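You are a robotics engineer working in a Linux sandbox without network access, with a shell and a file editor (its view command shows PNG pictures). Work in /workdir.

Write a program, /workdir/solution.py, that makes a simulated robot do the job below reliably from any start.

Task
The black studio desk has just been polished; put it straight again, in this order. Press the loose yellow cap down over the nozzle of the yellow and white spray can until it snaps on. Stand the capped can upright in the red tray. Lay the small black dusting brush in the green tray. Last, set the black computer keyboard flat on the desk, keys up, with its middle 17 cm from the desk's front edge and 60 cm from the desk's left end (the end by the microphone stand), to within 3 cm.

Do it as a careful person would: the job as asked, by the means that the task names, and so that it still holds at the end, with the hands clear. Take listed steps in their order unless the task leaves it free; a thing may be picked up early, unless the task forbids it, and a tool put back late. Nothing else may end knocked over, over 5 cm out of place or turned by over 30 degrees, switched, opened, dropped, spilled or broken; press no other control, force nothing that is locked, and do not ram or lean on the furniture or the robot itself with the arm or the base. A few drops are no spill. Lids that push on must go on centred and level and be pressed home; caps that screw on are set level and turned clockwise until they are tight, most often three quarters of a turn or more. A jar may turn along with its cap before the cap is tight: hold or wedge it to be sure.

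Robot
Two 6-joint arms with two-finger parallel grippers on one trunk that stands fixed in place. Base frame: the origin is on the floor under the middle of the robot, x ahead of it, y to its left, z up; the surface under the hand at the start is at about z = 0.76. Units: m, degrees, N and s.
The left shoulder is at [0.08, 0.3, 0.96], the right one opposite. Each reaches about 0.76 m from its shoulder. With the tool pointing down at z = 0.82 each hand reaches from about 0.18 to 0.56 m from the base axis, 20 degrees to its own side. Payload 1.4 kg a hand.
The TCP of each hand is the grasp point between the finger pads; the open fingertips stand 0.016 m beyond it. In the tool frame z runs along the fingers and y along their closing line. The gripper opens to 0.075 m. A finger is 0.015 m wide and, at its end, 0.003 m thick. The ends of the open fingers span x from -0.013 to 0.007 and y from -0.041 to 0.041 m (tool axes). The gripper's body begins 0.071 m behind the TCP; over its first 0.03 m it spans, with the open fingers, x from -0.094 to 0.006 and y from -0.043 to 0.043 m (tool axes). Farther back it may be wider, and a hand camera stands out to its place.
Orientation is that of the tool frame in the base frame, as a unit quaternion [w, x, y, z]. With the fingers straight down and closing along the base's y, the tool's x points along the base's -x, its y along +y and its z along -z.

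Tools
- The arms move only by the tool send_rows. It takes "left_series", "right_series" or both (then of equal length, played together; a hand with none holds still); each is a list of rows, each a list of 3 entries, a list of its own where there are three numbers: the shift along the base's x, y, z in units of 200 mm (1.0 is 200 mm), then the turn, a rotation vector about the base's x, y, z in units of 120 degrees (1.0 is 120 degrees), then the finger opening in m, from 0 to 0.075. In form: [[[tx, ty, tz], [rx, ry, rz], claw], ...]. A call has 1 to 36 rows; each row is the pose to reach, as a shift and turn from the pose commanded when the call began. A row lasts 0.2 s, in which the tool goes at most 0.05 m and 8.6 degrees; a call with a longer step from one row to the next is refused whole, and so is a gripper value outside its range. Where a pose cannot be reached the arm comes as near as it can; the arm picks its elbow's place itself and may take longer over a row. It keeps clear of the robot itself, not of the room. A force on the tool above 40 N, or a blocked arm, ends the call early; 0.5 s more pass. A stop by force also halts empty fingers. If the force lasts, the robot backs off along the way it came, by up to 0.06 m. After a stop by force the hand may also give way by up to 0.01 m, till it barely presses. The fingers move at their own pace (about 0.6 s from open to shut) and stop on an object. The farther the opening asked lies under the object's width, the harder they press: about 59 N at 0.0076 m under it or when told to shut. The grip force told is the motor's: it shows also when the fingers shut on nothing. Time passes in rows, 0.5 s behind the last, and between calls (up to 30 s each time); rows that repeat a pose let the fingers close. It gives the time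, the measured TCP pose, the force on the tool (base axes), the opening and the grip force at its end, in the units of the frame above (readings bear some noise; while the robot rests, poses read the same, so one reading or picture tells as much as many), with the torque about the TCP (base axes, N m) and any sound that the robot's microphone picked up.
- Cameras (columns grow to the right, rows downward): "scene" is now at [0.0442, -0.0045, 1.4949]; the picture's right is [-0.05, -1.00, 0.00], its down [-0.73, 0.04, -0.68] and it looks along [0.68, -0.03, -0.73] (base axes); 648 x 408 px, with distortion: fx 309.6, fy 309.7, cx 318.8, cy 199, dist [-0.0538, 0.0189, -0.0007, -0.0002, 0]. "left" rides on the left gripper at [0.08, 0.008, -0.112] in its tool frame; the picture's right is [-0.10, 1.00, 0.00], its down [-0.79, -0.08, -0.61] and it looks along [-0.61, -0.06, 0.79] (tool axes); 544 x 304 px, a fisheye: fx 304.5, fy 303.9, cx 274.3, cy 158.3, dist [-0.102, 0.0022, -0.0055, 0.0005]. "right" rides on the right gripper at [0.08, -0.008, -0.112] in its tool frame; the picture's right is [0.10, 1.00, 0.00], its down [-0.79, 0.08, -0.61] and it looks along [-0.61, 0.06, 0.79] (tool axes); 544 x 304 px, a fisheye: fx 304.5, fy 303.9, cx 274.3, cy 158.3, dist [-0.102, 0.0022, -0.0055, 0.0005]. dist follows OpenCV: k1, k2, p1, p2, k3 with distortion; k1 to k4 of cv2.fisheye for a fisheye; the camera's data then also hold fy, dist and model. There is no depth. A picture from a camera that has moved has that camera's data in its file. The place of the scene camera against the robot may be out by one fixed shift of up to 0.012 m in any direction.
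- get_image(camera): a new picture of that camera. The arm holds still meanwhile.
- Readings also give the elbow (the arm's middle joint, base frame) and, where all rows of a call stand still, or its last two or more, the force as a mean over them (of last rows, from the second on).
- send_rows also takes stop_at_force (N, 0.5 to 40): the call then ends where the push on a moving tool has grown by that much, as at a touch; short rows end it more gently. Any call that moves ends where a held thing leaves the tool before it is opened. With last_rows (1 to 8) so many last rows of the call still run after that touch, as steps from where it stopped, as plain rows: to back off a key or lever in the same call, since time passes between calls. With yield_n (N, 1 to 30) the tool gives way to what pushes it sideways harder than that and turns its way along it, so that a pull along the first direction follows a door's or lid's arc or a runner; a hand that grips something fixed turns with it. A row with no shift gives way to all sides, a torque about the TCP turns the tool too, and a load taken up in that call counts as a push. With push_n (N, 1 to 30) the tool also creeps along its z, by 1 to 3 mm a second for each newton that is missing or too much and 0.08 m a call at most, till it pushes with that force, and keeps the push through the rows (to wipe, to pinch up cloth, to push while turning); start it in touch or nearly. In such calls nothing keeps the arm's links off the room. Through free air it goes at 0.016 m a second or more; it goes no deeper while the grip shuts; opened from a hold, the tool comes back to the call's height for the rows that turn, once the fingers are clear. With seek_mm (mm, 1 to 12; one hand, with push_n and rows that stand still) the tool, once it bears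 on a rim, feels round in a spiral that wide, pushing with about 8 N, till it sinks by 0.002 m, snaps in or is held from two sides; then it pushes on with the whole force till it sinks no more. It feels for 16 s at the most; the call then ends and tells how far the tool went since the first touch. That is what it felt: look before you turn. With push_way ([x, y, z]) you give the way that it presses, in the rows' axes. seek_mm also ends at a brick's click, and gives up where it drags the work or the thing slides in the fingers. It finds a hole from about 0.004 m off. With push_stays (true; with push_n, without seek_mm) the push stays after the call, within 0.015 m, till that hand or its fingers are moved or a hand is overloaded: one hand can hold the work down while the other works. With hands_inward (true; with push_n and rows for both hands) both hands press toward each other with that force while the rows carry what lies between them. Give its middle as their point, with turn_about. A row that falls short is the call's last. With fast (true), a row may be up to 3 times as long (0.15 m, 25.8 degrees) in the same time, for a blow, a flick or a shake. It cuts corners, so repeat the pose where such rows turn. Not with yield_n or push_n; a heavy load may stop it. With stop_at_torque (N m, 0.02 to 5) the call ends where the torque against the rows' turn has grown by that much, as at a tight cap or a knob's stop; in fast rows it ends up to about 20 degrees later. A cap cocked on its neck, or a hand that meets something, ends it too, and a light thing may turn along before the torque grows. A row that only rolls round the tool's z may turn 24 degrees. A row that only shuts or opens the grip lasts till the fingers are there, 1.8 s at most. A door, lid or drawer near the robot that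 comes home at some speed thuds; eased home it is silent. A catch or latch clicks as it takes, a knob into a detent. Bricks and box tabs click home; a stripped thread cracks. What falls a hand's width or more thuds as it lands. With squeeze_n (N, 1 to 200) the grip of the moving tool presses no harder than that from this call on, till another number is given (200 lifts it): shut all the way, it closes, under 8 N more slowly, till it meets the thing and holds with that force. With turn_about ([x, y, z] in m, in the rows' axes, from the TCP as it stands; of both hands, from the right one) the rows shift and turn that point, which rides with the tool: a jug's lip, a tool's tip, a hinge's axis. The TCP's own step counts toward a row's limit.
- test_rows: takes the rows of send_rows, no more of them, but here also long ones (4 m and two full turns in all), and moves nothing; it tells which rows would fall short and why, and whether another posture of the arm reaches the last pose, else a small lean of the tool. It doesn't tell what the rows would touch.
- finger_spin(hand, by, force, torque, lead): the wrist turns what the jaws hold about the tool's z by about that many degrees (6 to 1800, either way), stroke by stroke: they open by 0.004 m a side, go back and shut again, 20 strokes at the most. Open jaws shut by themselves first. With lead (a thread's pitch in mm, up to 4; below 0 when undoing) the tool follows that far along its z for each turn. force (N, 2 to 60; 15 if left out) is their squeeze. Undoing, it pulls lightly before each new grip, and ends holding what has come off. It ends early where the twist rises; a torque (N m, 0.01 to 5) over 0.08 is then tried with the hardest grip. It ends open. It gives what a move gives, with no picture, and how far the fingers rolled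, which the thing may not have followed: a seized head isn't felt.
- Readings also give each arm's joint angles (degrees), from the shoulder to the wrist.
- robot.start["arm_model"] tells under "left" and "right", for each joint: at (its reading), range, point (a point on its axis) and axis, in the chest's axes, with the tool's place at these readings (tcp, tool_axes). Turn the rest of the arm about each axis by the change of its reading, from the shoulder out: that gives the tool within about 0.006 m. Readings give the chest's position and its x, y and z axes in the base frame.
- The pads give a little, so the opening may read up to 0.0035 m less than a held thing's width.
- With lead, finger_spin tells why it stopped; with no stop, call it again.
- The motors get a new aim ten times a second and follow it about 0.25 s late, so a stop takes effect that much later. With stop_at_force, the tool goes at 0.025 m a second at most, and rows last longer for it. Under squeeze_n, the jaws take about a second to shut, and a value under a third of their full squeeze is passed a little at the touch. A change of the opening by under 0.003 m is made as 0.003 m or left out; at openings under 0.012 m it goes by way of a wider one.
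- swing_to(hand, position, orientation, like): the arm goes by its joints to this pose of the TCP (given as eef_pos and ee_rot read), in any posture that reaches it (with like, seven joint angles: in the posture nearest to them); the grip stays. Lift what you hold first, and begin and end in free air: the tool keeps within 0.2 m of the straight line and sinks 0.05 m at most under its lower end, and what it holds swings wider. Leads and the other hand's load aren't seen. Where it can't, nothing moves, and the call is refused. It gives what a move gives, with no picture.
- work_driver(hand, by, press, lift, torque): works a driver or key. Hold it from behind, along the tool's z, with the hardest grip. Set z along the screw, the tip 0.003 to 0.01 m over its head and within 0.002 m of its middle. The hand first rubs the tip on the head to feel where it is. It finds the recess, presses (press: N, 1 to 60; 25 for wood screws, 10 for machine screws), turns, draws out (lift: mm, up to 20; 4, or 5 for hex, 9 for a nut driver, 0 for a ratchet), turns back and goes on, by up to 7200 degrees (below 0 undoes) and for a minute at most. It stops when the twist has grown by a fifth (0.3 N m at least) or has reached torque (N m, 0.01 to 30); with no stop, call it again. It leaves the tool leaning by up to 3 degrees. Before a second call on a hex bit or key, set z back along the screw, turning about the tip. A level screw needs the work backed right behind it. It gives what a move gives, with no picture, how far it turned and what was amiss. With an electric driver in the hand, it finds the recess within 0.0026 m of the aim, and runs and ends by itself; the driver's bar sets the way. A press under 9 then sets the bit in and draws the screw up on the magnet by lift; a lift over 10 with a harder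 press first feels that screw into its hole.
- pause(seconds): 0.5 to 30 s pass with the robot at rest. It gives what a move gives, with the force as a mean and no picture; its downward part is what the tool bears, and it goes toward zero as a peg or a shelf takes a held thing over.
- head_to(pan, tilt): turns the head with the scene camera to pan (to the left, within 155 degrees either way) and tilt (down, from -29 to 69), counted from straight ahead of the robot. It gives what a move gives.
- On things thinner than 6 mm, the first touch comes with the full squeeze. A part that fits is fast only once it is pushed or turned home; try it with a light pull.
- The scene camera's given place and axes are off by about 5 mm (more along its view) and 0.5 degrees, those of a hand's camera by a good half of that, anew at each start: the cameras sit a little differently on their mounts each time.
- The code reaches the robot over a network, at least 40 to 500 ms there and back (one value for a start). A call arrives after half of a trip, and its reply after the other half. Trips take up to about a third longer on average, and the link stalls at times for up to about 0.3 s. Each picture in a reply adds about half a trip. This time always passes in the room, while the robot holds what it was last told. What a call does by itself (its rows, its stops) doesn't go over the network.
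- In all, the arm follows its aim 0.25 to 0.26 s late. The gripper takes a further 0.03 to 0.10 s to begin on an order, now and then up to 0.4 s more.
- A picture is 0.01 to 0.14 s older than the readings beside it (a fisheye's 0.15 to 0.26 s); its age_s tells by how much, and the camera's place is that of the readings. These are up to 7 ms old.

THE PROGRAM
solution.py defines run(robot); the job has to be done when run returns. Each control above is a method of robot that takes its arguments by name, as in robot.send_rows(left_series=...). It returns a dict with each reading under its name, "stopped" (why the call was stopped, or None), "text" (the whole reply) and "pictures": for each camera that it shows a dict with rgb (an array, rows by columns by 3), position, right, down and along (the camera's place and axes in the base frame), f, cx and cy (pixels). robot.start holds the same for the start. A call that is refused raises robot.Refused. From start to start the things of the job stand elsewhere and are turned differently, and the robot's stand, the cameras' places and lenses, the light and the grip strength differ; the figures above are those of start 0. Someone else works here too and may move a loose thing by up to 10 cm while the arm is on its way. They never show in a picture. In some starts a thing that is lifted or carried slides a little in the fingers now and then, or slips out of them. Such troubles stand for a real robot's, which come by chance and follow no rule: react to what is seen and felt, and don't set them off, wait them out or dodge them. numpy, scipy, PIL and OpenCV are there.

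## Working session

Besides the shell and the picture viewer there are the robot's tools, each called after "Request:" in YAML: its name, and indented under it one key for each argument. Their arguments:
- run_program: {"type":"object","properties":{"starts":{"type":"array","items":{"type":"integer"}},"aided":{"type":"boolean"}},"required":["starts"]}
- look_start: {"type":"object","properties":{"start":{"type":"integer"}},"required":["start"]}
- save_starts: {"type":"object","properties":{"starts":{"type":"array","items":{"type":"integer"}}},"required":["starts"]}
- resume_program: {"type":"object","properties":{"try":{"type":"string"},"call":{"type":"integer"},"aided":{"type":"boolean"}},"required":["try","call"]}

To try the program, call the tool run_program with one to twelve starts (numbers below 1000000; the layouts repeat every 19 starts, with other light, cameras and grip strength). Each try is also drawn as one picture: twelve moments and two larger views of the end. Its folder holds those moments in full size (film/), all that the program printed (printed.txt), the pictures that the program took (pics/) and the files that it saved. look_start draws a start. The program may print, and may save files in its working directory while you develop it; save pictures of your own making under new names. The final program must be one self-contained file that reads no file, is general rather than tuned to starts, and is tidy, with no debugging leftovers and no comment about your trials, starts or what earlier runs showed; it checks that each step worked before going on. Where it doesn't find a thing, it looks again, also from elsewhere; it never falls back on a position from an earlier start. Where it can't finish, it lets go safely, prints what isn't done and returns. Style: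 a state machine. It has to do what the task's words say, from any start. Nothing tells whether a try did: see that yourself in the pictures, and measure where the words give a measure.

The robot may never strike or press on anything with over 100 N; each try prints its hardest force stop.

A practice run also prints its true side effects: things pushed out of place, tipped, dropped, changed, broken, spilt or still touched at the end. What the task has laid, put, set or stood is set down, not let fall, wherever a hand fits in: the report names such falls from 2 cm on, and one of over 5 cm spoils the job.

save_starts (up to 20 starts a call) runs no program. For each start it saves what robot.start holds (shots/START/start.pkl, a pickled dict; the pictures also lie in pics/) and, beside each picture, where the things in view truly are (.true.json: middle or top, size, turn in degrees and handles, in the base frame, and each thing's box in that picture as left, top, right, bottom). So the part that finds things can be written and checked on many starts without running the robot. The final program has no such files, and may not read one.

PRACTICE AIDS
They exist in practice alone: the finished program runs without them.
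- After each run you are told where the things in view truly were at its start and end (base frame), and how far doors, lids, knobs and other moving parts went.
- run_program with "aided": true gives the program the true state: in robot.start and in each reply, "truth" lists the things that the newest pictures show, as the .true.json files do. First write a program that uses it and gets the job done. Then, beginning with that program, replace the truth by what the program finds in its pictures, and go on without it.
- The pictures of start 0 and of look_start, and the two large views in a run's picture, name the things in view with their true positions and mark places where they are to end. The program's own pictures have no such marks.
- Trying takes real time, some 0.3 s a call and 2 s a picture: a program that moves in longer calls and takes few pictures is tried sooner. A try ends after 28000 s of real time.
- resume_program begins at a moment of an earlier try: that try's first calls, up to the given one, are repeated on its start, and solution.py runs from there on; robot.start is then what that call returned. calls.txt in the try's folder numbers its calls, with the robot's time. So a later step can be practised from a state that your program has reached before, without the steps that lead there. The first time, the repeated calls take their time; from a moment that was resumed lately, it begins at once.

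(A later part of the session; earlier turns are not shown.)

View /workdir/pics/m6.png

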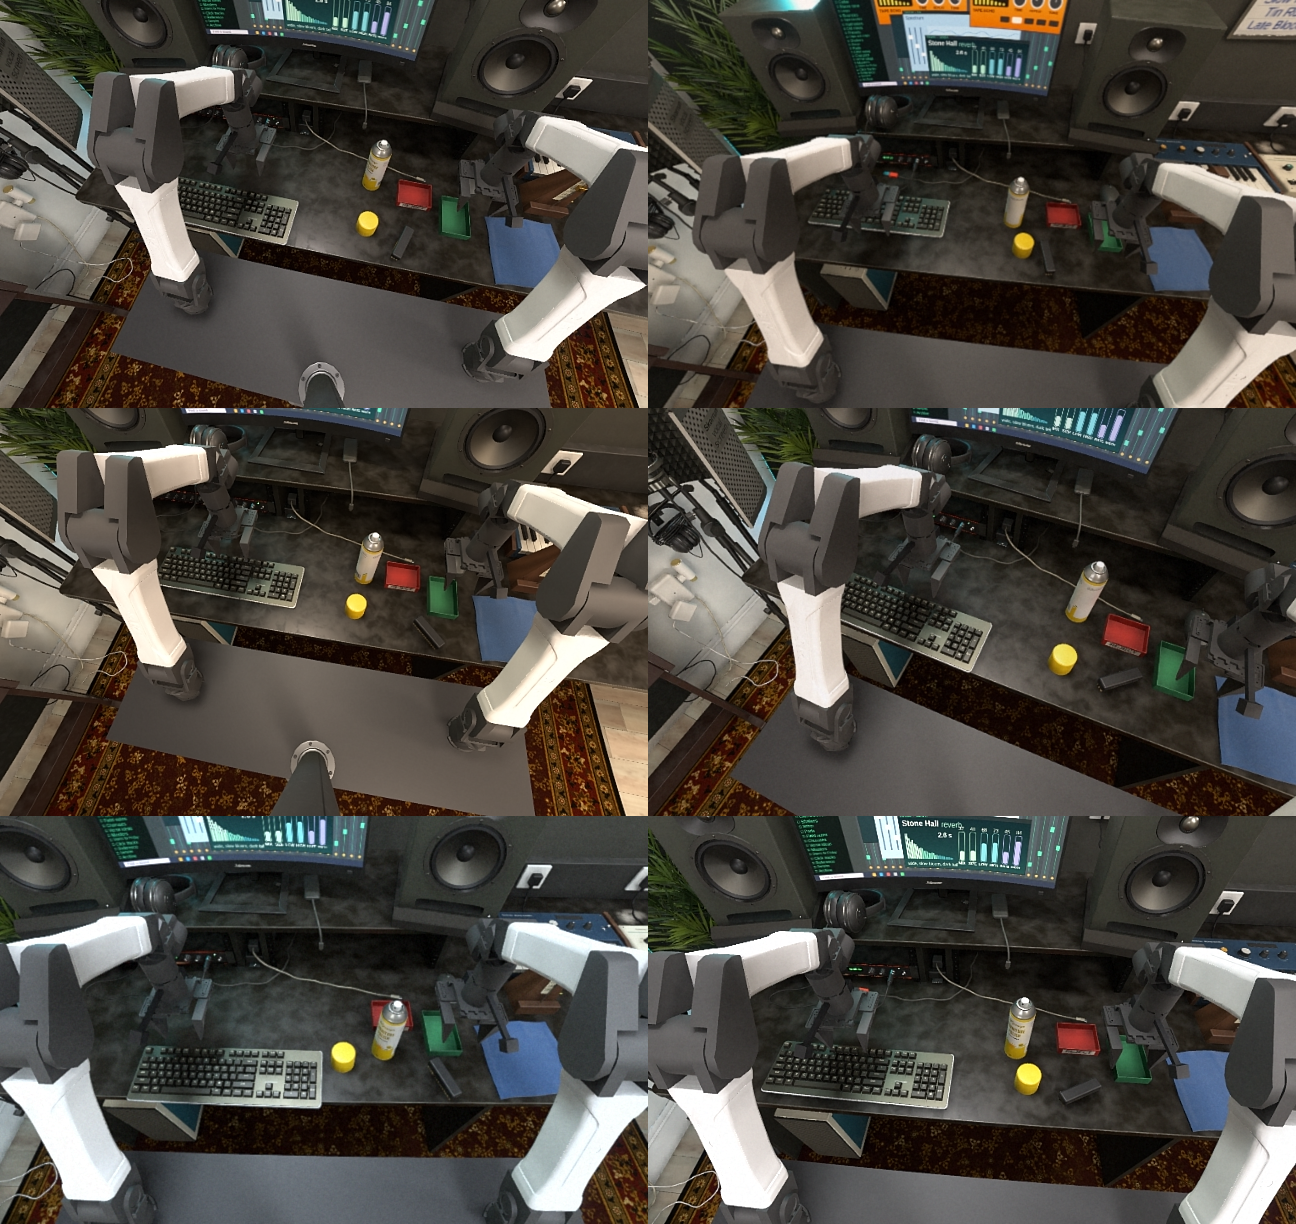

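View /workdir/pics/m12.png

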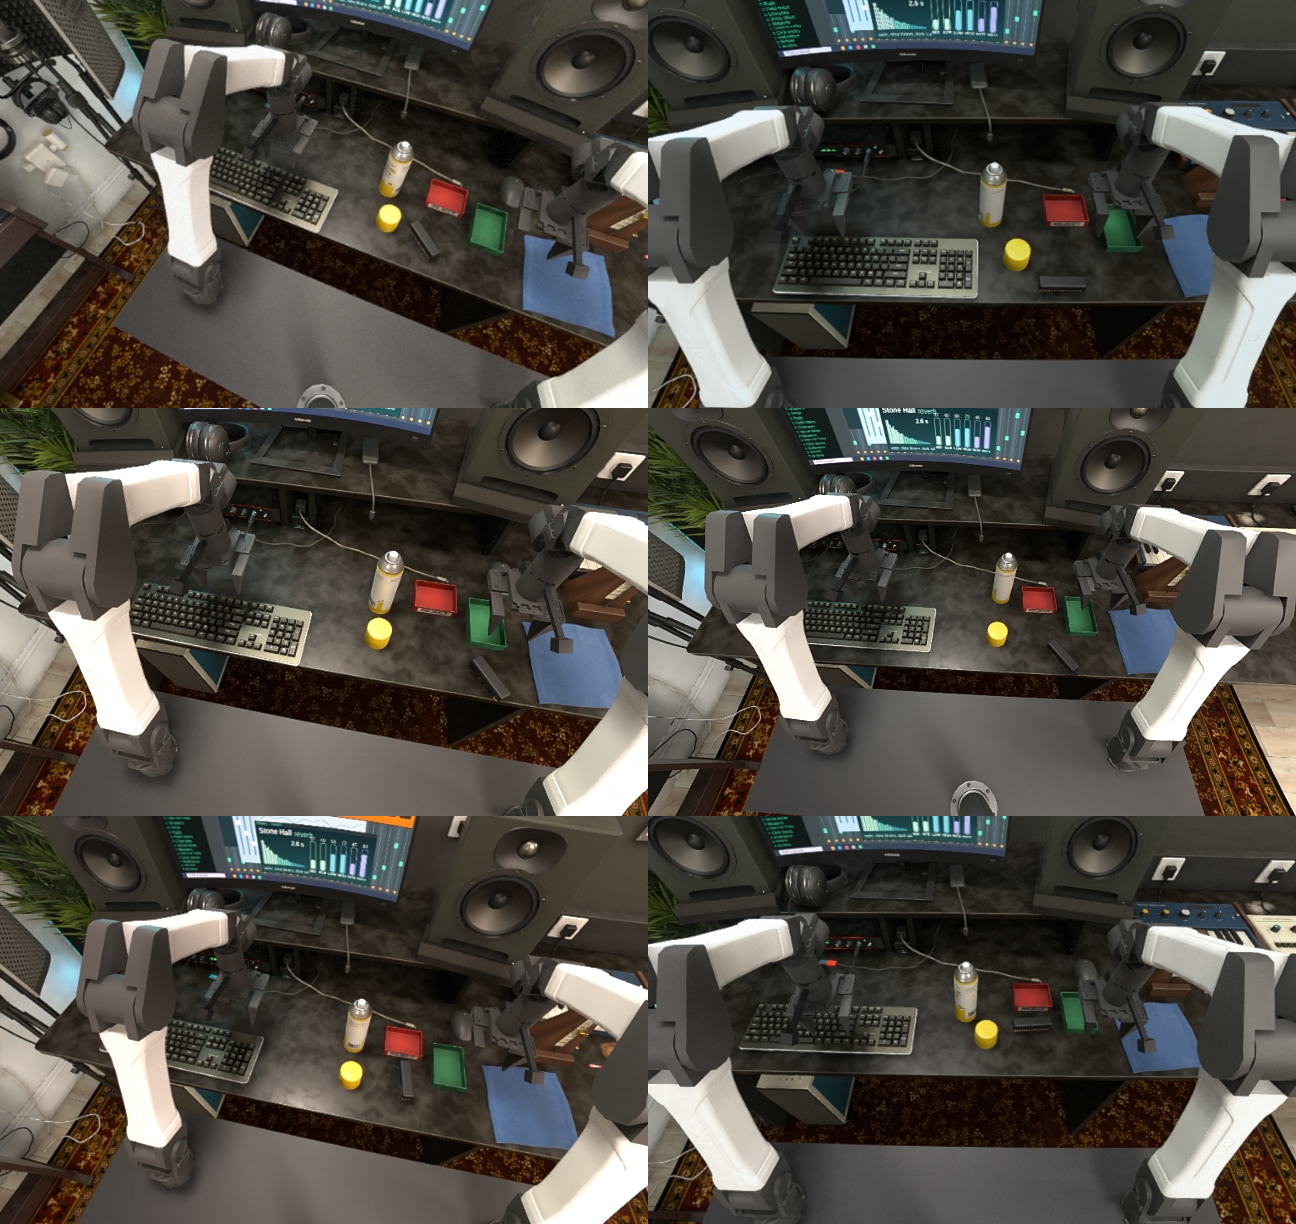

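```bash
cd /workdir; python3 -c "
import json,pickle
import numpy as np
for s in range(19):
    T={}
    for c in ['scene','left','right']:
      t=json.load(open(f'shots/{s}/pics/000_{c}.true.json'))
      for th in t['things']:
        if 'size' in th: T[th['name']]=th
    d=T['studio desk']['centre']; fx=d[0]-0.41; ly=d[1]+2.855/2
    def p(n):
        th=T[n]; c=th.get('centre',th.get('top')); return '(%.3f %.3f %4d)'%(c[0],c[1],th['yaw'])
    kb=T['computer keyboard']['centre']
    print(s,'front %.3f left %.3f'%(fx,ly),'can',p('furniture polish can'),'brush',p('dusting brush'),'red',p('reject tray'),'kb',p('computer keyboard'),'d %.3f %.3f'%(fx+.17-kb[0],ly-.6-kb[1]), [k for k in T if k not in ('studio desk','computer keyboard','furniture polish can','dusting brush','reject tray','tested tray')])
"
```

```text
0 front 0.300 left 0.905 can (0.547 -0.022   81) brush (0.413 -0.145 -149) red (0.530 -0.130  -90) kb (0.418 0.460  -91) d 0.052 -0.155 []
1 front 0.300 left 0.805 can (0.481 -0.136   95) brush (0.336 -0.289 -139) red (0.530 -0.230  -90) kb (0.429 0.331  -91) d 0.041 -0.126 []
2 front 0.300 left 0.805 can (0.415 -0.179  170) brush (0.349 -0.367 -175) red (0.530 -0.230  -90) kb (0.384 0.269  -91) d 0.086 -0.064 []
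3 front 0.350 left 0.856 can (0.544 -0.053   57) brush (0.394 -0.326  -93) red (0.580 -0.180  -90) kb (0.483 0.425  -91) d 0.037 -0.169 []
4 front 0.250 left 0.805 can (0.474 -0.115   51) brush (0.295 -0.258  131) red (0.480 -0.230  -90) kb (0.393 0.314  -91) d 0.027 -0.108 []
5 front 0.250 left 0.856 can (0.489 -0.066  153) brush (0.334 -0.142  -29) red (0.480 -0.180  -90) kb (0.406 0.415  -91) d 0.014 -0.159 []
6 front 0.250 left 0.856 can (0.503 -0.048 -139) brush (0.316 -0.153  160) red (0.480 -0.180  -90) kb (0.319 0.378  -91) d 0.101 -0.122 []
7 front 0.350 left 0.805 can (0.551 -0.072   21) brush (0.423 -0.168 -172) red (0.580 -0.230  -90) kb (0.534 0.359  -91) d -0.014 -0.153 []
8 front 0.250 left 0.856 can (0.467 -0.065   86) brush (0.309 -0.257 -137) red (0.480 -0.180  -90) kb (0.394 0.339  -91) d 0.026 -0.083 []
9 front 0.300 left 0.856 can (0.554 -0.055   60) brush (0.404 -0.182  -52) red (0.530 -0.180  -90) kb (0.367 0.354  -91) d 0.103 -0.098 []
10 front 0.300 left 0.856 can (0.433 -0.151 -131) brush (0.352 -0.282 -157) red (0.530 -0.180  -90) kb (0.355 0.220  -91) d 0.115 0.036 []
11 front 0.300 left 0.805 can (0.492 -0.075 -122) brush (0.379 -0.218  117) red (0.530 -0.230  -90) kb (0.392 0.298  -91) d 0.078 -0.092 []
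12 front 0.300 left 0.905 can (0.503 0.024 -138) brush (0.382 -0.099 -132) red (0.530 -0.130  -90) kb (0.369 0.373  -91) d 0.101 -0.068 []
13 front 0.300 left 0.805 can (0.514 -0.046   69) brush (0.334 -0.192   89) red (0.530 -0.230  -90) kb (0.379 0.208  -91) d 0.091 -0.002 []
14 front 0.300 left 0.856 can (0.493 -0.048   85) brush (0.339 -0.297   37) red (0.530 -0.180  -90) kb (0.368 0.332  -91) d 0.102 -0.076 []
15 front 0.250 left 0.856 can (0.494 -0.065   35) brush (0.297 -0.229   37) red (0.480 -0.180  -90) kb (0.365 0.353  -91) d 0.055 -0.097 []
16 front 0.250 left 0.905 can (0.456 0.004  148) brush (0.368 -0.140 -173) red (0.480 -0.130  -90) kb (0.352 0.474  -91) d 0.068 -0.168 []
17 front 0.350 left 0.856 can (0.529 0.002 -163) brush (0.487 -0.170  -86) red (0.580 -0.180  -90) kb (0.471 0.355  -91) d 0.049 -0.099 []
18 front 0.300 left 0.805 can (0.553 -0.060  116) brush (0.398 -0.260  159) red (0.530 -0.230  -90) kb (0.366 0.203  -91) d 0.104 0.003 []
```

```bash
mkdir -p /workdir/dev; cd /workdir/dev; cat > base.py <<'EOF'
import pickle
import numpy as np, cv2
from scipy.spatial.transform import Rotation as Rot
from scipy.optimize import least_squares
np.set_printoptions(precision=4, suppress=True, linewidth=200)

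def quat_to_mat(q):
    return Rot.from_quat([q[1], q[2], q[3], q[0]]).as_matrix()
def mat_to_quat(m):
    x,y,z,w = Rot.from_matrix(m).as_quat(); return [w,x,y,z]
DOWN = np.diag([-1.0, 1.0, -1.0])
def tool_rot(yaw=0.0, pitch=0.0, roll=0.0):
    return (Rot.from_euler('z', yaw, degrees=True) * Rot.from_euler('y', -pitch, degrees=True)).as_matrix() @ DOWN @ Rot.from_euler('z', roll, degrees=True).as_matrix()

class Kin:
    def __init__(s, m, chest):
        k = [i for i,a in enumerate(m['axis']) if np.linalg.norm(a) > .5]
        s.k = k
        s.at = np.array(m['at'])[k]; s.range = np.array(m['range'])[k]
        s.point = np.array(m['point'])[k] + chest
        s.axis = np.array(m['axis'])[k]; s.axis /= np.linalg.norm(s.axis,axis=1)[:,None]
        s.tcp = np.array(m['tcp']) + chest; s.R = Rot.from_matrix(np.array(m['tool_axes']).T).as_matrix()
    def fk(s, q):
        Rs = Rot.from_rotvec(s.axis*np.radians(q - s.at)[:,None]).as_matrix()
        R = np.eye(3); t = np.zeros(3); P=[]; A=[]
        for i in range(6):
            P.append(R@s.point[i]+t); A.append(R@s.axis[i])
            t = t + R@(s.point[i]-Rs[i]@s.point[i]); R = R@Rs[i]
        p = R@s.tcp+t; P=np.array(P); A=np.array(A)
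        J = np.vstack([np.cross(A, p-P).T, A.T])
        return p, R@s.R, J, P
    def ik(s, p, R, q0=None):
        q = s.at.copy() if q0 is None else np.array(q0,float)
        W = np.array([1,1,1,.2,.2,.2])
        for it in range(60):
            pp,RR,J,_ = s.fk(q)
            e = np.r_[p-pp, Rot.from_matrix(R@RR.T).as_rotvec()]*W
            if np.linalg.norm(e)<2e-4: break
            J = J*W[:,None]
            dq = np.degrees(np.linalg.solve(J.T@J+1e-4*np.eye(6), J.T@e))
            dq *= min(1, 25/np.abs(dq).max())
            q = np.clip(q+dq, s.range[:,0], s.range[:,1])
        return q, np.linalg.norm(e)

class Cam:
    def __init__(s, pic):
        s.pos = np.array(pic['position'],float)
        s.R = Rot.from_matrix(np.array([pic['right'],pic['down'],pic['along']],float).T).as_matrix()
        s.K = np.array([[pic['f'],0,pic['cx']],[0,pic.get('fy',pic['f']),pic['cy']],[0,0,1.]])
        s.d = np.array(pic['dist'],float); s.fish = pic['model']=='fisheye'; s.rgb = pic.get('rgb')
    def project(s, P):
        P=np.asarray(P,float); c = (P-s.pos)@s.R; d=s.d
        if s.fish:
            r = np.hypot(c[...,0],c[...,1])+1e-12; t=np.arctan2(r,c[...,2]); t2=t*t
            k = t*(1+t2*(d[0]+t2*(d[1]+t2*(d[2]+t2*d[3]))))/r
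            x,y = c[...,0]*k,c[...,1]*k
        else:
            a,b = c[...,0]/c[...,2],c[...,1]/c[...,2]; r2=a*a+b*b
            k=1+r2*(d[0]+r2*(d[1]+r2*d[4]))
            x=a*k+2*d[2]*a*b+d[3]*(r2+2*a*a); y=b*k+d[2]*(r2+2*b*b)+2*d[3]*a*b
        return np.stack([s.K[0,0]*x+s.K[0,2], s.K[1,1]*y+s.K[1,2]],-1)
    def rays(s, uv):
        uv=np.asarray(uv,float); sh=uv.shape[:-1]; u=uv.reshape(-1,1,2)
        n = cv2.fisheye.undistortPoints(u,s.K,s.d) if s.fish else cv2.undistortPoints(u,s.K,s.d)
        v=np.c_[n.reshape(-1,2),np.ones(len(u))]; v/=np.linalg.norm(v,axis=1)[:,None]
        return (v@s.R.T).reshape(sh+(3,))
    def at_z(s, uv, z):
        v=s.rays(uv); return s.pos+v*((z-s.pos[2])/v[...,2])[...,None]
    def ortho(s, x0,x1,y0,y1,z,res):
        xs=np.arange(x1,x0,-res); ys=np.arange(y1,y0,-res)
        X,Y=np.meshgrid(xs,ys,indexing='ij')
        uv=s.project(np.stack([X,Y,np.full_like(X,z)],-1)).astype(np.float32)
        return cv2.remap(s.rgb,uv[...,0],uv[...,1],cv2.INTER_CUBIC)
EOF
cat > t1.py <<'EOF'
from base import *
d=pickle.load(open('../shots/0/start.pkl','rb'))
K=Kin(d['arm_model']['right'],np.array(d['chest position']))
for r in (0.25,.3,.35,.4,.45,.5,.55,.6,.65):
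    out=[]
    for z in (0.78,0.85,0.9,0.96,1.02):
        ok=[th for th in range(0,95,5) if K.ik(np.array([0.06+r,-0.3,z]),tool_rot(0,th))[1]<1e-3]
        out.append((z,ok[0],ok[-1]) if ok else None)
    print(r,out)
for s in range(19):
    d=pickle.load(open(f'../shots/{s}/start.pkl','rb'))
    c=Cam(d['pictures']['scene'])
    hsv=cv2.cvtColor(c.rgb,cv2.COLOR_RGB2HSV)
    m=((hsv[...,0]>20)&(hsv[...,0]<35)&(hsv[...,1]>130)&(hsv[...,2]>90)).astype(np.uint8)
    n,l,st,ce=cv2.connectedComponentsWithStats(m)
    o=[(st[i,4],c.at_z(ce[i],0.785)) for i in range(1,n) if st[i,4]>200]
    print(s,[(a,p[:2].round(3)) for a,p in o if p[0]<.7 and abs(p[1])<.4])
EOF
python3 t1.py
python3 -c "
from PIL import Image
im=Image.open('/workdir/shots/10/pics/000_scene.png').crop((290,150,520,310)).resize((1150,800),Image.BICUBIC); im.save('/workdir/pics/a.png')"
```

```text
0.25 [(0.78, 0, 45), (0.85, 0, 55), (0.9, 0, 65), (0.96, 0, 80), (1.02, 0, 90)]
0.3 [(0.78, 0, 60), (0.85, 0, 65), (0.9, 0, 70), (0.96, 0, 80), (1.02, 0, 90)]
0.35 [(0.78, 0, 65), (0.85, 0, 75), (0.9, 0, 80), (0.96, 0, 90), (1.02, 5, 90)]
0.4 [(0.78, 0, 70), (0.85, 0, 75), (0.9, 0, 85), (0.96, 0, 90), (1.02, 10, 90)]
0.45 [(0.78, 0, 75), (0.85, 0, 80), (0.9, 0, 85), (0.96, 10, 90), (1.02, 20, 90)]
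0.5 [(0.78, 5, 80), (0.85, 10, 85), (0.9, 10, 90), (0.96, 20, 90), (1.02, 25, 90)]
0.55 [(0.78, 15, 85), (0.85, 20, 90), (0.9, 25, 90), (0.96, 30, 90), (1.02, 35, 90)]
0.6 [(0.78, 30, 90), (0.85, 30, 90), (0.9, 35, 90), (0.96, 40, 90), (1.02, 45, 90)]
0.65 [(0.78, 40, 90), (0.85, 45, 90), (0.9, 45, 90), (0.96, 50, 90), (1.02, 55, 90)]
0 [(np.int32(560), array([ 0.411, -0.012]))]
1 [(np.int32(483), array([ 0.399, -0.1  ]))]
2 [(np.int32(614), array([ 0.426, -0.101]))]
3 [(np.int32(534), array([ 0.458, -0.044]))]
4 [(np.int32(625), array([ 0.346, -0.092]))]
5 [(np.int32(542), array([ 0.36 , -0.045]))]
6 [(np.int32(450), array([ 0.349, -0.056]))]
7 [(np.int32(419), array([ 0.463, -0.109]))]
8 [(np.int32(437), array([ 0.345, -0.04 ]))]
9 [(np.int32(661), array([ 0.41 , -0.046]))]
10 [(np.int32(579), array([ 0.402, -0.051])), (np.int32(224), array([ 0.415, -0.141]))]
11 [(np.int32(247), array([ 0.484, -0.074])), (np.int32(669), array([ 0.411, -0.105]))]
12 [(np.int32(283), array([0.388, 0.002]))]
13 [(np.int32(695), array([ 0.424, -0.109]))]
14 [(np.int32(291), array([ 0.381, -0.051]))]
15 [(np.int32(417), array([ 0.363, -0.063]))]
16 [(np.int32(492), array([ 0.358, -0.005]))]
17 [(np.int32(570), array([ 0.461, -0.042]))]
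18 [(np.int32(464), array([ 0.408, -0.108]))]
```

View /workdir/pics/a.png

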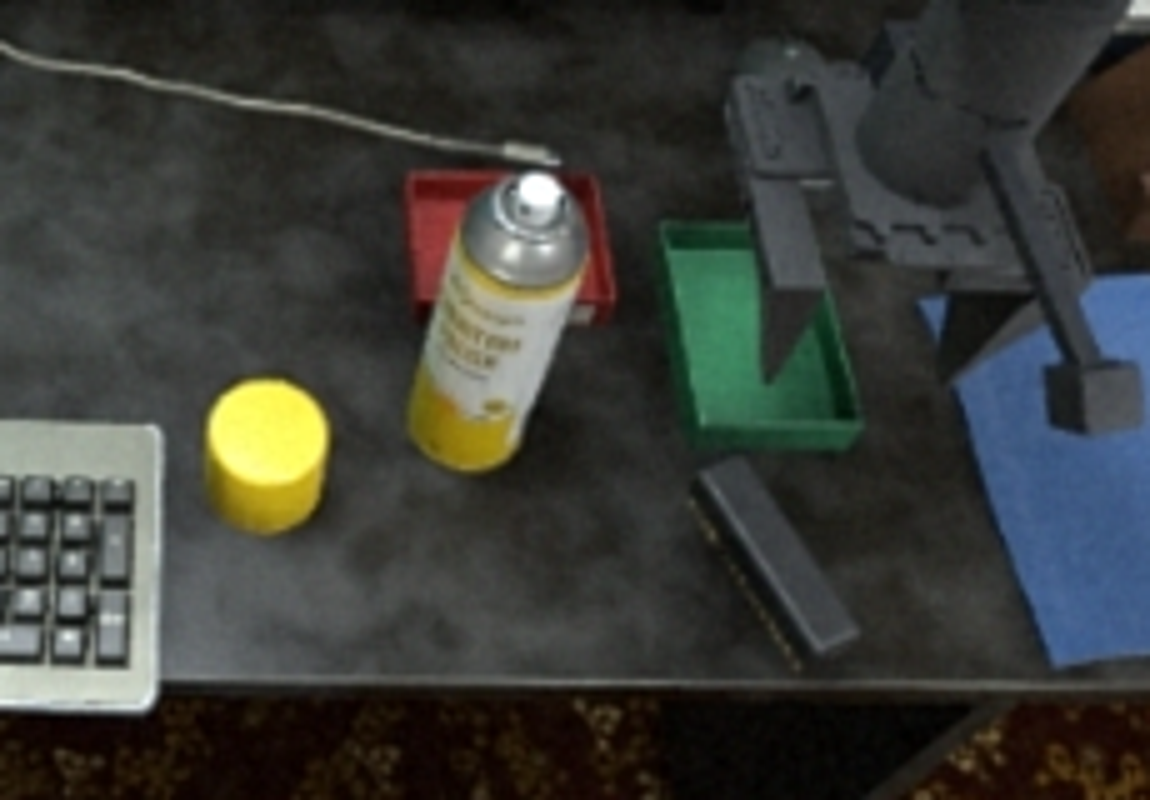

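```bash
cd /workdir/dev; cat > mv.py <<'EOF'

LOG=[]
class Bot:
    def __init__(s, robot):
        s.r=robot; s.last=robot.start; s.n=0
        s.cmd={h:s.pose(h) for h in ('left','right')}
        s.claw={h:min(.075,s.last[h+'_grip_width']) for h in ('left','right')}
        LOG.append(('start',robot.start))
    def pose(s,h):
        return np.array(s.last[h+'_eef_pos']), quat_to_mat(s.last[h+'_ee_rot'])
    def call(s,name,tag='',**kw):
        r=getattr(s.r,name)(**kw); LOG.append((tag or name,r))
        if 'left_eef_pos' in r: s.last=r
        return r
    def rows(s,h,p,R,claw,step=.04,turn=7.5,n=None):
        p0,R0=s.cmd[h]; dp=np.array(p)-p0; rv=Rot.from_matrix(R@R0.T).as_rotvec(degrees=True)
        n=n or max(1,int(np.ceil(max(np.linalg.norm(dp)/step,np.linalg.norm(rv)/turn))))
        return [[list(dp*(i+1)/n/.2),list(rv*(i+1)/n/120),claw] for i in range(n)]
    def go(s,h,p=None,R=None,claw=None,hold=1,step=.04,tag='',**kw):
        p=s.cmd[h][0] if p is None else np.array(p,float); R=s.cmd[h][1] if R is None else R
        if claw is not None: s.claw[h]=claw
        rows=s.rows(h,p,R,s.claw[h],step); rows=(rows+[rows[-1]]*hold)[:36]
        r=s.call('send_rows',tag=tag,**{h+'_series':rows},**kw)
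        s.cmd[h]=(p,R)
        pm,Rm=s.pose(h)
        print(len(LOG)-1,tag,h,'t',r['time_s'],'at',pm,'err mm',((pm-p)*1000).round(1),'deg',Rot.from_matrix(Rm@R.T).as_rotvec(degrees=True).round(1),'F',r[h+'_ft_force'],'w',r[h+'_grip_width'],r[h+'_grasp_force'],'stop',r['stopped'], list(r.get('pictures',{})))
        if r['stopped']: s.cmd[h]=s.pose(h); print(r['text'])
        return r
    def pic(s,c,tag=''):
        r=s.call('get_image',tag=tag or 'pic_'+c,camera=c); print(len(LOG)-1,'pic',c,tag); return r
    def save(s):
        pickle.dump(LOG,open('log.pkl','wb'))
def truth(r,name):
    t=r['truth']
    if isinstance(t,dict): t=t['things']
    for th in t:
        if th['name']==name: return th
EOF
cat > e1.py <<'EOF'
def run(robot):
    b=Bot(robot)
    print(type(robot.start['truth']), str(robot.start['truth'])[:300])
    r=b.go('right',[.36,-.3,1.0],tool_rot(0,0)); print(r['text']); print(r.keys())
    r=b.go('left',[.36,.3,1.0],tool_rot(0,0))
    r=b.call('head_to',pan=0,tilt=55); print(r['text'],r.keys(), r['pictures'].keys())
    r=b.pic('scene'); print(r['text'], r.keys())
    r=b.call('test_rows',right_series=[[[2,0,0],[0,0,0],.07]]); print(r)
    b.go('right',[.36,-.12,0.95],tool_rot(35,35)); b.pic('right')
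    b.go('right',[.36,-.06,0.86],tool_rot(35,35)); b.pic('right')
    b.pic('scene')
    b.go('right',[.40,-.10,1.0],tool_rot(30,35))
    b.go('right',[.48,-.06,1.0],tool_rot(30,35)); b.pic('right')
    b.pic('scene')
    b.go('right',[.36,-.3,1.0],tool_rot(0,0))
    b.go('left',[.25,.05,1.0],tool_rot(-50,0))
    r=b.call('head_to',pan=45,tilt=45); b.pic('scene')
    b.go('left',[.4,.6,1.0],tool_rot(45,15)); b.pic('left'); b.pic('scene')
    b.go('left',[.3,.75,1.0],tool_rot(62,15)); b.pic('left'); b.pic('scene')
    b.save()
EOF
cat base.py mv.py e1.py > ../solution.py
```

```text
(no output)
```

Request:
run_program:
  starts: [0]
  aided: true

```text
start 0: the program ran to its end; ended at 23 s after 24 calls; force stops 0; side effects: none; picture: runs/002_start0/film.png
truly, at the start (base frame, m): furniture polish can middle [0.547, -0.022, 0.857], turned 81.0 degrees; reject tray top [0.53, -0.13, 0.763], turned -90.0 degrees; dusting brush middle [0.413, -0.145, 0.777], turned -149.0 degrees; tested tray top [0.48, -0.25, 0.763], turned 0.0 degrees; computer keyboard middle [0.418, 0.46, 0.768], turned -91.0 degrees; studio desk middle [0.71, -0.522, 0.384], turned -90.0 degrees; keypad five key middle [0.406, 0.297, 0.784], slid to -0.0 (shut 0.0, open 0.004); keypad two key middle [0.387, 0.297, 0.784], slid to -0.0 (shut 0.0, open 0.004); keypad six key middle [0.405, 0.278, 0.784], slid to -0.0 (shut 0.0, open 0.004); keypad four key middle [0.406, 0.315, 0.784], slid to -0.0 (shut 0.0, open 0.004); keypad three key middle [0.387, 0.278, 0.784], slid to -0.0 (shut 0.0, open 0.004); keypad one key middle [0.387, 0.315, 0.784], slid to -0.0 (shut 0.0, open 0.004); keypad eight key middle [0.424, 0.296, 0.784], slid to -0.0 (shut 0.0, open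 0.004); keypad zero key middle [0.368, 0.306, 0.784], slid to -0.0 (shut 0.0, open 0.004); keypad nine key middle [0.424, 0.278, 0.784], slid to -0.0 (shut 0.0, open 0.004); keypad seven key middle [0.425, 0.315, 0.784], slid to -0.0 (shut 0.0, open 0.004)
truly, at the end (base frame, m): furniture polish can middle [0.547, -0.022, 0.857], turned 81.0 degrees; reject tray top [0.53, -0.13, 0.763], turned -90.0 degrees; dusting brush middle [0.413, -0.145, 0.777], turned -149.0 degrees; tested tray top [0.48, -0.25, 0.763], turned 0.0 degrees; computer keyboard middle [0.418, 0.46, 0.768], turned -91.0 degrees; studio desk middle [0.71, -0.522, 0.384], turned -90.0 degrees; control key middle [0.373, 0.659, 0.784], slid to -0.0 (shut 0.0, open 0.004); shift key middle [0.392, 0.65, 0.784], slid to -0.0 (shut 0.0, open 0.004); system key middle [0.373, 0.636, 0.784], slid to -0.0 (shut 0.0, open 0.004); caps key middle [0.411, 0.654, 0.784], slid to -0.0 (shut 0.0, open 0.004); z key middle [0.391, 0.619, 0.784], slid to -0.0 (shut 0.0, open 0.004); alt key middle [0.373, 0.613, 0.784], slid to -0.0 (shut 0.0, open 0.004); a key middle [0.41, 0.628, 0.784], slid to -0.0 (shut 0.0, open 0.004); tab key middle [0.429, 0.656, 0.784], slid to -0.0 (shut 0.0, open 0.004); q key middle [0.429, 0.633, 0.784], slid to -0.0 (shut 0.0, open 0.004); x key middle [0.391, 0.601, 0.784], slid to -0.0 (shut 0.0, open 0.004)
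truly, parts that move: keypad five key slides from 0 (shut) to 4 (open) mm: -0 at the start, -0 to -0 on the way, -0 at the end; keypad two key slides from 0 (shut) to 4 (open) mm: -0 at the start, -0 to -0 on the way, -0 at the end; keypad six key slides from 0 (shut) to 4 (open) mm: -0 at the start, -0 to -0 on the way, -0 at the end; keypad four key slides from 0 (shut) to 4 (open) mm: -0 at the start, -0 to -0 on the way, -0 at the end; keypad three key slides from 0 (shut) to 4 (open) mm: -0 at the start, -0 to -0 on the way, -0 at the end; keypad one key slides from 0 (shut) to 4 (open) mm: -0 at the start, -0 to -0 on the way, -0 at the end; keypad eight key slides from 0 (shut) to 4 (open) mm: -0 at the start, -0 to -0 on the way, -0 at the end; keypad zero key slides from 0 (shut) to 4 (open) mm: -0 at the start, -0 to -0 on the way, -0 at the end
me': 'keypad three key', 'centre': [0.387, 0.278, 0.784], 'handles': [[0.387, 0.278, 0.789]], 'moves': 'slides', 'axis': [0.0, 0.0, -1.0], 'now': -0.0, 'shut_open': [0.0, 0.004]}, {'name': 'keypad one key', 'centre': [0.387, 0.315, 0.784], 'handles': [[0.387, 0.315, 0.789]], 'moves': 'slides', 'axis': [0.0, 0.0, -1.0], 'now': -0.0, 'shut_open': [0.0, 0.004]}, {'name': 'keypad enter key', 'centre': [0.377, 0.26, 0.784], 'handles': [[0.377, 0.26, 0.789]], 'moves': 'slides', 'axis': [0.0, 0.0, -1.0], 'now': -0.0, 'shut_open': [0.0, 0.004]}, {'name': 'right key', 'centre': [0.369, 0.339, 0.784], 'handles': [[0.369, 0.339, 0.789]], 'moves': 'slides', 'axis': [0.0, 0.0, -1.0], 'now': -0.0, 'shut_open': [0.0, 0.004]}, {'name': 'keypad five key', 'centre': [0.406, 0.297, 0.784], 'handles': [[0.406, 0.297, 0.789]], 'moves': 'slides', 'axis': [0.0, 0.0, -1.0], 'now': -0.0, 'shut_open': [0.0, 0.004]}, {'name': 'keypad six key',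 'centre': [0.405, 0.278, 0.784], 'handles': [[0.405, 0.278, 0.789]], 'moves': 'slides', 'axis': [0.0, 0.0, -1.0], 'now': -0.0, 'shut_open': [0.0, 0.004]}, {'name': 'keypad four key', 'centre': [0.406, 0.315, 0.784], 'handles': [[0.406, 0.315, 0.789]], 'moves': 'slides', 'axis': [0.0, 0.0, -1.0], 'now': -0.0, 'shut_open': [0.0, 0.004]}], 'pictures': {}}
6  right t 6.6 at [ 0.3584 -0.1207  0.9499] err mm [-1.6 -0.7 -0.1] deg [-0.   0.6 -0.3] F [2.8, 1.1, 0.9] w 0.0751 0.0 stop None []
7 pic right 
8  right t 8.0 at [ 0.3611 -0.0591  0.8649] err mm [1.1 0.9 4.9] deg [ 0.3 -0.3  0.1] F [1.9, -0.2, 1.3] w 0.0751 0.1 stop None []
9 pic right 
10 pic scene 
11  right t 9.8 at [ 0.3968 -0.1003  0.9959] err mm [-3.2 -0.3 -4.1] deg [-0.4  0.6  0.2] F [-0.6, -0.3, -2.6] w 0.0751 0.1 stop None []
12  right t 11.1 at [ 0.4806 -0.0623  1.0033] err mm [ 0.6 -2.3  3.3] deg [ 0.1 -0.3 -0.1] F [-6.3, -3.4, -3.0] w 0.0751 0.1 stop None []
13 pic right 
14 pic scene 
15  right t 13.4 at [ 0.3644 -0.2982  0.9999] err mm [ 4.4  1.8 -0.1] deg [ 0.1 -0.1 -0.2] F [1.7, 0.7, 0.8] w 0.0751 0.1 stop None []
16  left t 15.6 at [0.2495 0.05   0.9996] err mm [-0.5  0.  -0.4] deg [-0.3 -0.   0.3] F [-2.5, 3.3, -1.9] w 0.0751 0.0 stop None []
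18 pic scene 
19  left t 21.0 at [0.4011 0.595  1.0027] err mm [ 1.1 -5.   2.7] deg [ 0.5 -0.3 -0.2] F [-6.3, -5.1, -3.2] w 0.0751 0.1 stop None []
20 pic left 
21 pic scene 
22  left t 22.4 at [0.3604 0.6842 1.0029] err mm [ 60.4 -65.8   2.9] deg [ 4.1 -2.5 -8.6] F [-5.4, -7.4, -5.1] w 0.0751 0.0 stop None []
23 pic left 
24 pic scene
```

```bash
cd /workdir; ls -R runs/002_start0 | head -70; cut -c1-260 runs/002_start0/printed.txt | head -80; cat runs/002_start0/calls.txt | cut -c1-200 | head
```

```text
runs/002_start0:
calls.txt
film
film.png
log.pkl
pics
printed.txt
solution.py

runs/002_start0/film:
00_0s.png
01_4s.png
02_4s.png
03_8s.png
04_11s.png
05_17s.png
06_17s.png
07_17s.png
08_21s.png
09_22s.png
10_22s.png
11_23s.png

runs/002_start0/pics:
000_left.json
000_left.png
000_right.json
000_right.png
000_scene.json
000_scene.png
004_scene.json
004_scene.png
007_right.json
007_right.png
009_right.json
009_right.png
010_scene.json
010_scene.png
013_right.json
013_right.png
014_scene.json
014_scene.png
019_scene.json
019_scene.png
021_left.json
021_left.png
022_scene.json
022_scene.png
024_left.json
024_left.png
025_scene.json
025_scene.png
<class 'list'> [{'name': 'furniture polish can', 'centre': [0.547, -0.022, 0.857], 'size': [0.057, 0.057, 0.195], 'yaw': 81.0, 'tilt': 0, 'foot_top_z': [0.76, 0.955]}, {'name': 'reject tray', 'top': [0.53, -0.13, 0.763], 'size': [0.092, 0.072], 'yaw': -90.0}, 
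1  right t 1.6 at [ 0.3593 -0.2987  0.9942] err mm [-0.7  1.3 -5.8] deg [-0.3  0.7  0.3] F [-1.0, -0.6, -2.8] w 0.0751 0.1 stop None []
time_s: 1.6
left_eef_pos: [0.3983, 0.2969, 0.8853]
left_ee_rot: [0.003, 0.005, 1.0, -0.004]
left_ft_force: [1.2, -0.3, -0.1]
left_ft_torque: [0.0, 0.02, 0.0]
left_grip_width: 0.0751
left_grasp_force: 0.0
left_joint angles: [0.3, 26.6, 0.0, 93.2, 59.8, 89.6, -0.2]
left_elbow: [0.198, 0.299, 1.1961]
right_eef_pos: [0.3593, -0.2987, 0.9942]
right_ee_rot: [-0.006, -0.003, 1.0, -0.003]
right_ft_force: [-1.0, -0.6, -2.8]
right_ft_torque: [-0.04, -0.04, 0.03]
right_grip_width: 0.0751
right_grasp_force: 0.1
right_joint angles: [0.4, 16.5, 0.0, 82.5, 81.7, 90.3, 0.0]
right_elbow: [0.155, -0.299, 1.2129]
right joints allow a turn about the tool's z of: [120.0, -120.0]
chest position: [0.0, 0.0003, 0.9601]
chest axes: [[1.0, 0.0, 0.0], [0.0, 1.0, 0.0], [0.0, 0.0, 1.0]]
head pan, tilt: [-2.9, 46.9]
dict_keys(['stopped', 'text', 'time_s', 'left_eef_pos', 'left_ee_rot', 'left_ft_force', 'left_ft_torque', 'left_grip_width', 'left_grasp_force', 'left_joint angles', 'left_elbow', 'right_eef_pos', 'right_ee_rot', 'right_ft_force', 'right_ft_torque', 'right_gri
2  left t 3.2 at [0.3587 0.2986 0.9941] err mm [-1.3 -1.4 -5.9] deg [-0.2  0.8 -0.3] F [-0.6, -1.1, -2.8] w 0.0751 0.1 stop None []
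time_s: 4.3
left_eef_pos: [0.3588, 0.2986, 0.9942]
left_ee_rot: [-0.007, 0.003, 1.0, -0.002]
left_ft_force: [-0.6, -0.2, -2.2]
left_ft_torque: [-0.01, -0.02, 0.01]
left_grip_width: 0.0751
left_grasp_force: 0.1
left_joint angles: [0.2, 16.4, 0.0, 82.7, 81.7, 89.8, -0.1]
left_elbow: [0.154, 0.3, 1.2128]
right_eef_pos: [0.3595, -0.2987, 0.9943]
right_ee_rot: [-0.005, -0.003, 1.0, -0.003]
right_ft_force: [-0.7, -0.3, -1.6]
right_ft_torque: [-0.01, -0.01, 0.04]
right_grip_width: 0.0751
right_grasp_force: 0.1
right_joint angles: [0.4, 16.5, 0.0, 82.5, 81.7, 90.3, 0.0]
right_elbow: [0.155, -0.299, 1.2129]
chest position: [0.0, 0.0003, 0.9601]
chest axes: [[1.0, 0.0, 0.0], [0.0, 1.0, 0.0], [0.0, 0.0, 1.0]]
head pan, tilt: [0.0, 55.1] dict_keys(['stopped', 'text', 'time_s', 'left_eef_pos', 'left_ee_rot', 'left_ft_force', 'left_ft_torque', 'left_grip_width', 'left_grasp_force', 'left_joint angles', 'left_elbow', 'right_eef_pos', 'right_ee_rot', 'right_ft_force', '
4 pic scene 
taken dict_keys(['stopped', 'text', 'taken', 'truth', 'pictures'])
{'stopped': None, 'text': 'right hand would fall short: row 1 (row 1: joint 4 at its end (1 is at the shoulder); short by 0.342 m and 0.0 degrees; no clear posture reaches the last pose from here)', 'right hand would fall short': 'row 1 (row 1: joint 4 at its 
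6  right t 6.6 at [ 0.3584 -0.1207  0.9499] err mm [-1.6 -0.7 -0.1] deg [-0.   0.6 -0.3] F [2.8, 1.1, 0.9] w 0.0751 0.0 stop None []
7 pic right 
8  right t 8.0 at [ 0.3611 -0.0591  0.8649] err mm [1.1 0.9 4.9] deg [ 0.3 -0.3  0.1] F [1.9, -0.2, 1.3] w 0.0751 0.1 stop None []
9 pic right 
10 pic scene 
11  right t 9.8 at [ 0.3968 -0.1003  0.9959] err mm [-3.2 -0.3 -4.1] deg [-0.4  0.6  0.2] F [-0.6, -0.3, -2.6] w 0.0751 0.1 stop None []
12  right t 11.1 at [ 0.4806 -0.0623  1.0033] err mm [ 0.6 -2.3  3.3] deg [ 0.1 -0.3 -0.1] F [-6.3, -3.4, -3.0] w 0.0751 0.1 stop None []
13 pic right 
14 pic scene 
15  right t 13.4 at [ 0.3644 -0.2982  0.9999] err mm [ 4.4  1.8 -0.1] deg [ 0.1 -0.1 -0.2] F [1.7, 0.7, 0.8] w 0.0751 0.1 stop None []
16  left t 15.6 at [0.2495 0.05   0.9996] err mm [-0.5  0.  -0.4] deg [-0.3 -0.   0.3] F [-2.5, 3.3, -1.9] w 0.0751 0.0 stop None []
18 pic scene 
19  left t 21.0 at [0.4011 0.595  1.0027] err mm [ 1.1 -5.   2.7] deg [ 0.5 -0.3 -0.2] F [-6.3, -5.1, -3.2] w 0.0751 0.1 stop None []
20 pic left 
21 pic scene 
22  left t 22.4 at [0.3604 0.6842 1.0029] err mm [ 60.4 -65.8   2.9] deg [ 4.1 -2.5 -8.6] F [-5.4, -7.4, -5.1] w 0.0751 0.0 stop None []
23 pic left 
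24 pic scene 
1 1.6 s send_rows
2 3.2 s send_rows
3 4.3 s head_to
4 4.4 s get_image
5 4.4 s test_rows
6 6.6 s send_rows
7 6.6 s get_image
8 8.0 s send_rows
9 8.1 s get_image
10 8.2 s get_image
```

View /workdir/runs/002_start0/film.png

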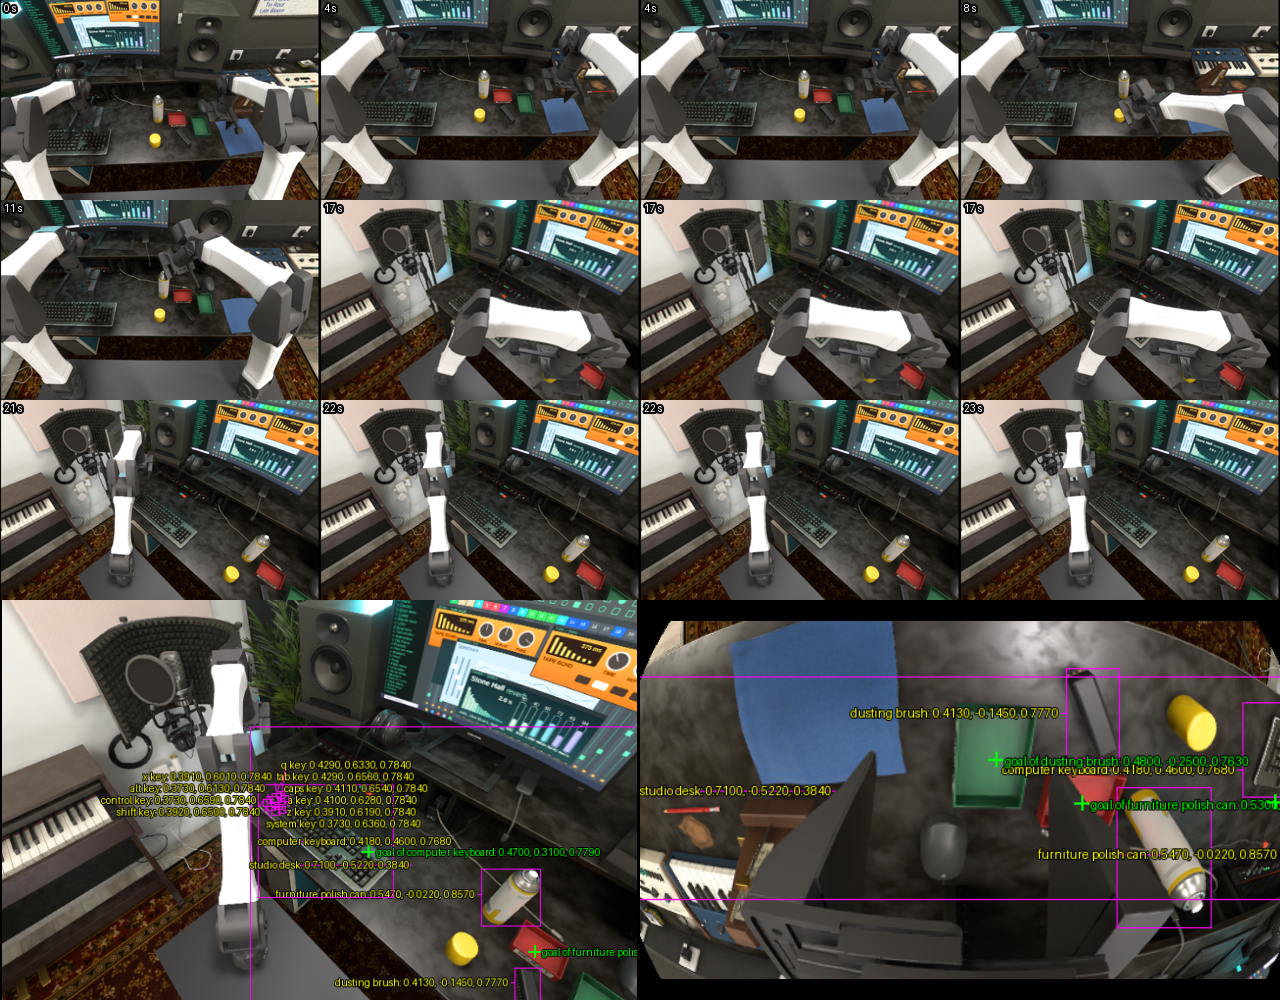

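```bash
cd /workdir; cat > dev/mont.py <<'EOF'
import sys, numpy as np
from PIL import Image, ImageDraw
def mont(ims, cols, out='/workdir/pics/a.png', scale=1.0, labels=None, gamma=1.0):
    ims=[Image.open(i).convert('RGB') if isinstance(i,str) else Image.fromarray(np.ascontiguousarray(i)).convert('RGB') for i in ims]
    if gamma!=1: ims=[Image.fromarray((255*(np.array(i)/255.)**gamma).astype(np.uint8)) for i in ims]
    ims=[i.resize((int(i.width*scale),int(i.height*scale)),Image.BICUBIC) for i in ims]
    w=max(i.width for i in ims); h=max(i.height for i in ims); rows=(len(ims)+cols-1)//cols
    M=Image.new('RGB',(w*cols,h*rows))
    for k,i in enumerate(ims):
        if labels: ImageDraw.Draw(i).text((3,3),str(labels[k]),fill=(0,255,255))
        M.paste(i,(w*(k%cols),h*(k//cols)))
    M.save(out)
if __name__=='__main__':
    mont(sys.argv[3:],int(sys.argv[1]),scale=float(sys.argv[2]),labels=[a.split('/')[-1] for a in sys.argv[3:]])
EOF
P=runs/002_start0/pics; python3 dev/mont.py 2 1.2 $P/007_right.png $P/009_right.png $P/013_right.png $P/021_left.png $P/024_left.png; cp pics/a.png pics/b.png; python3 dev/mont.py 1 2 $P/004_scene.png
```

```text
(no output)
```

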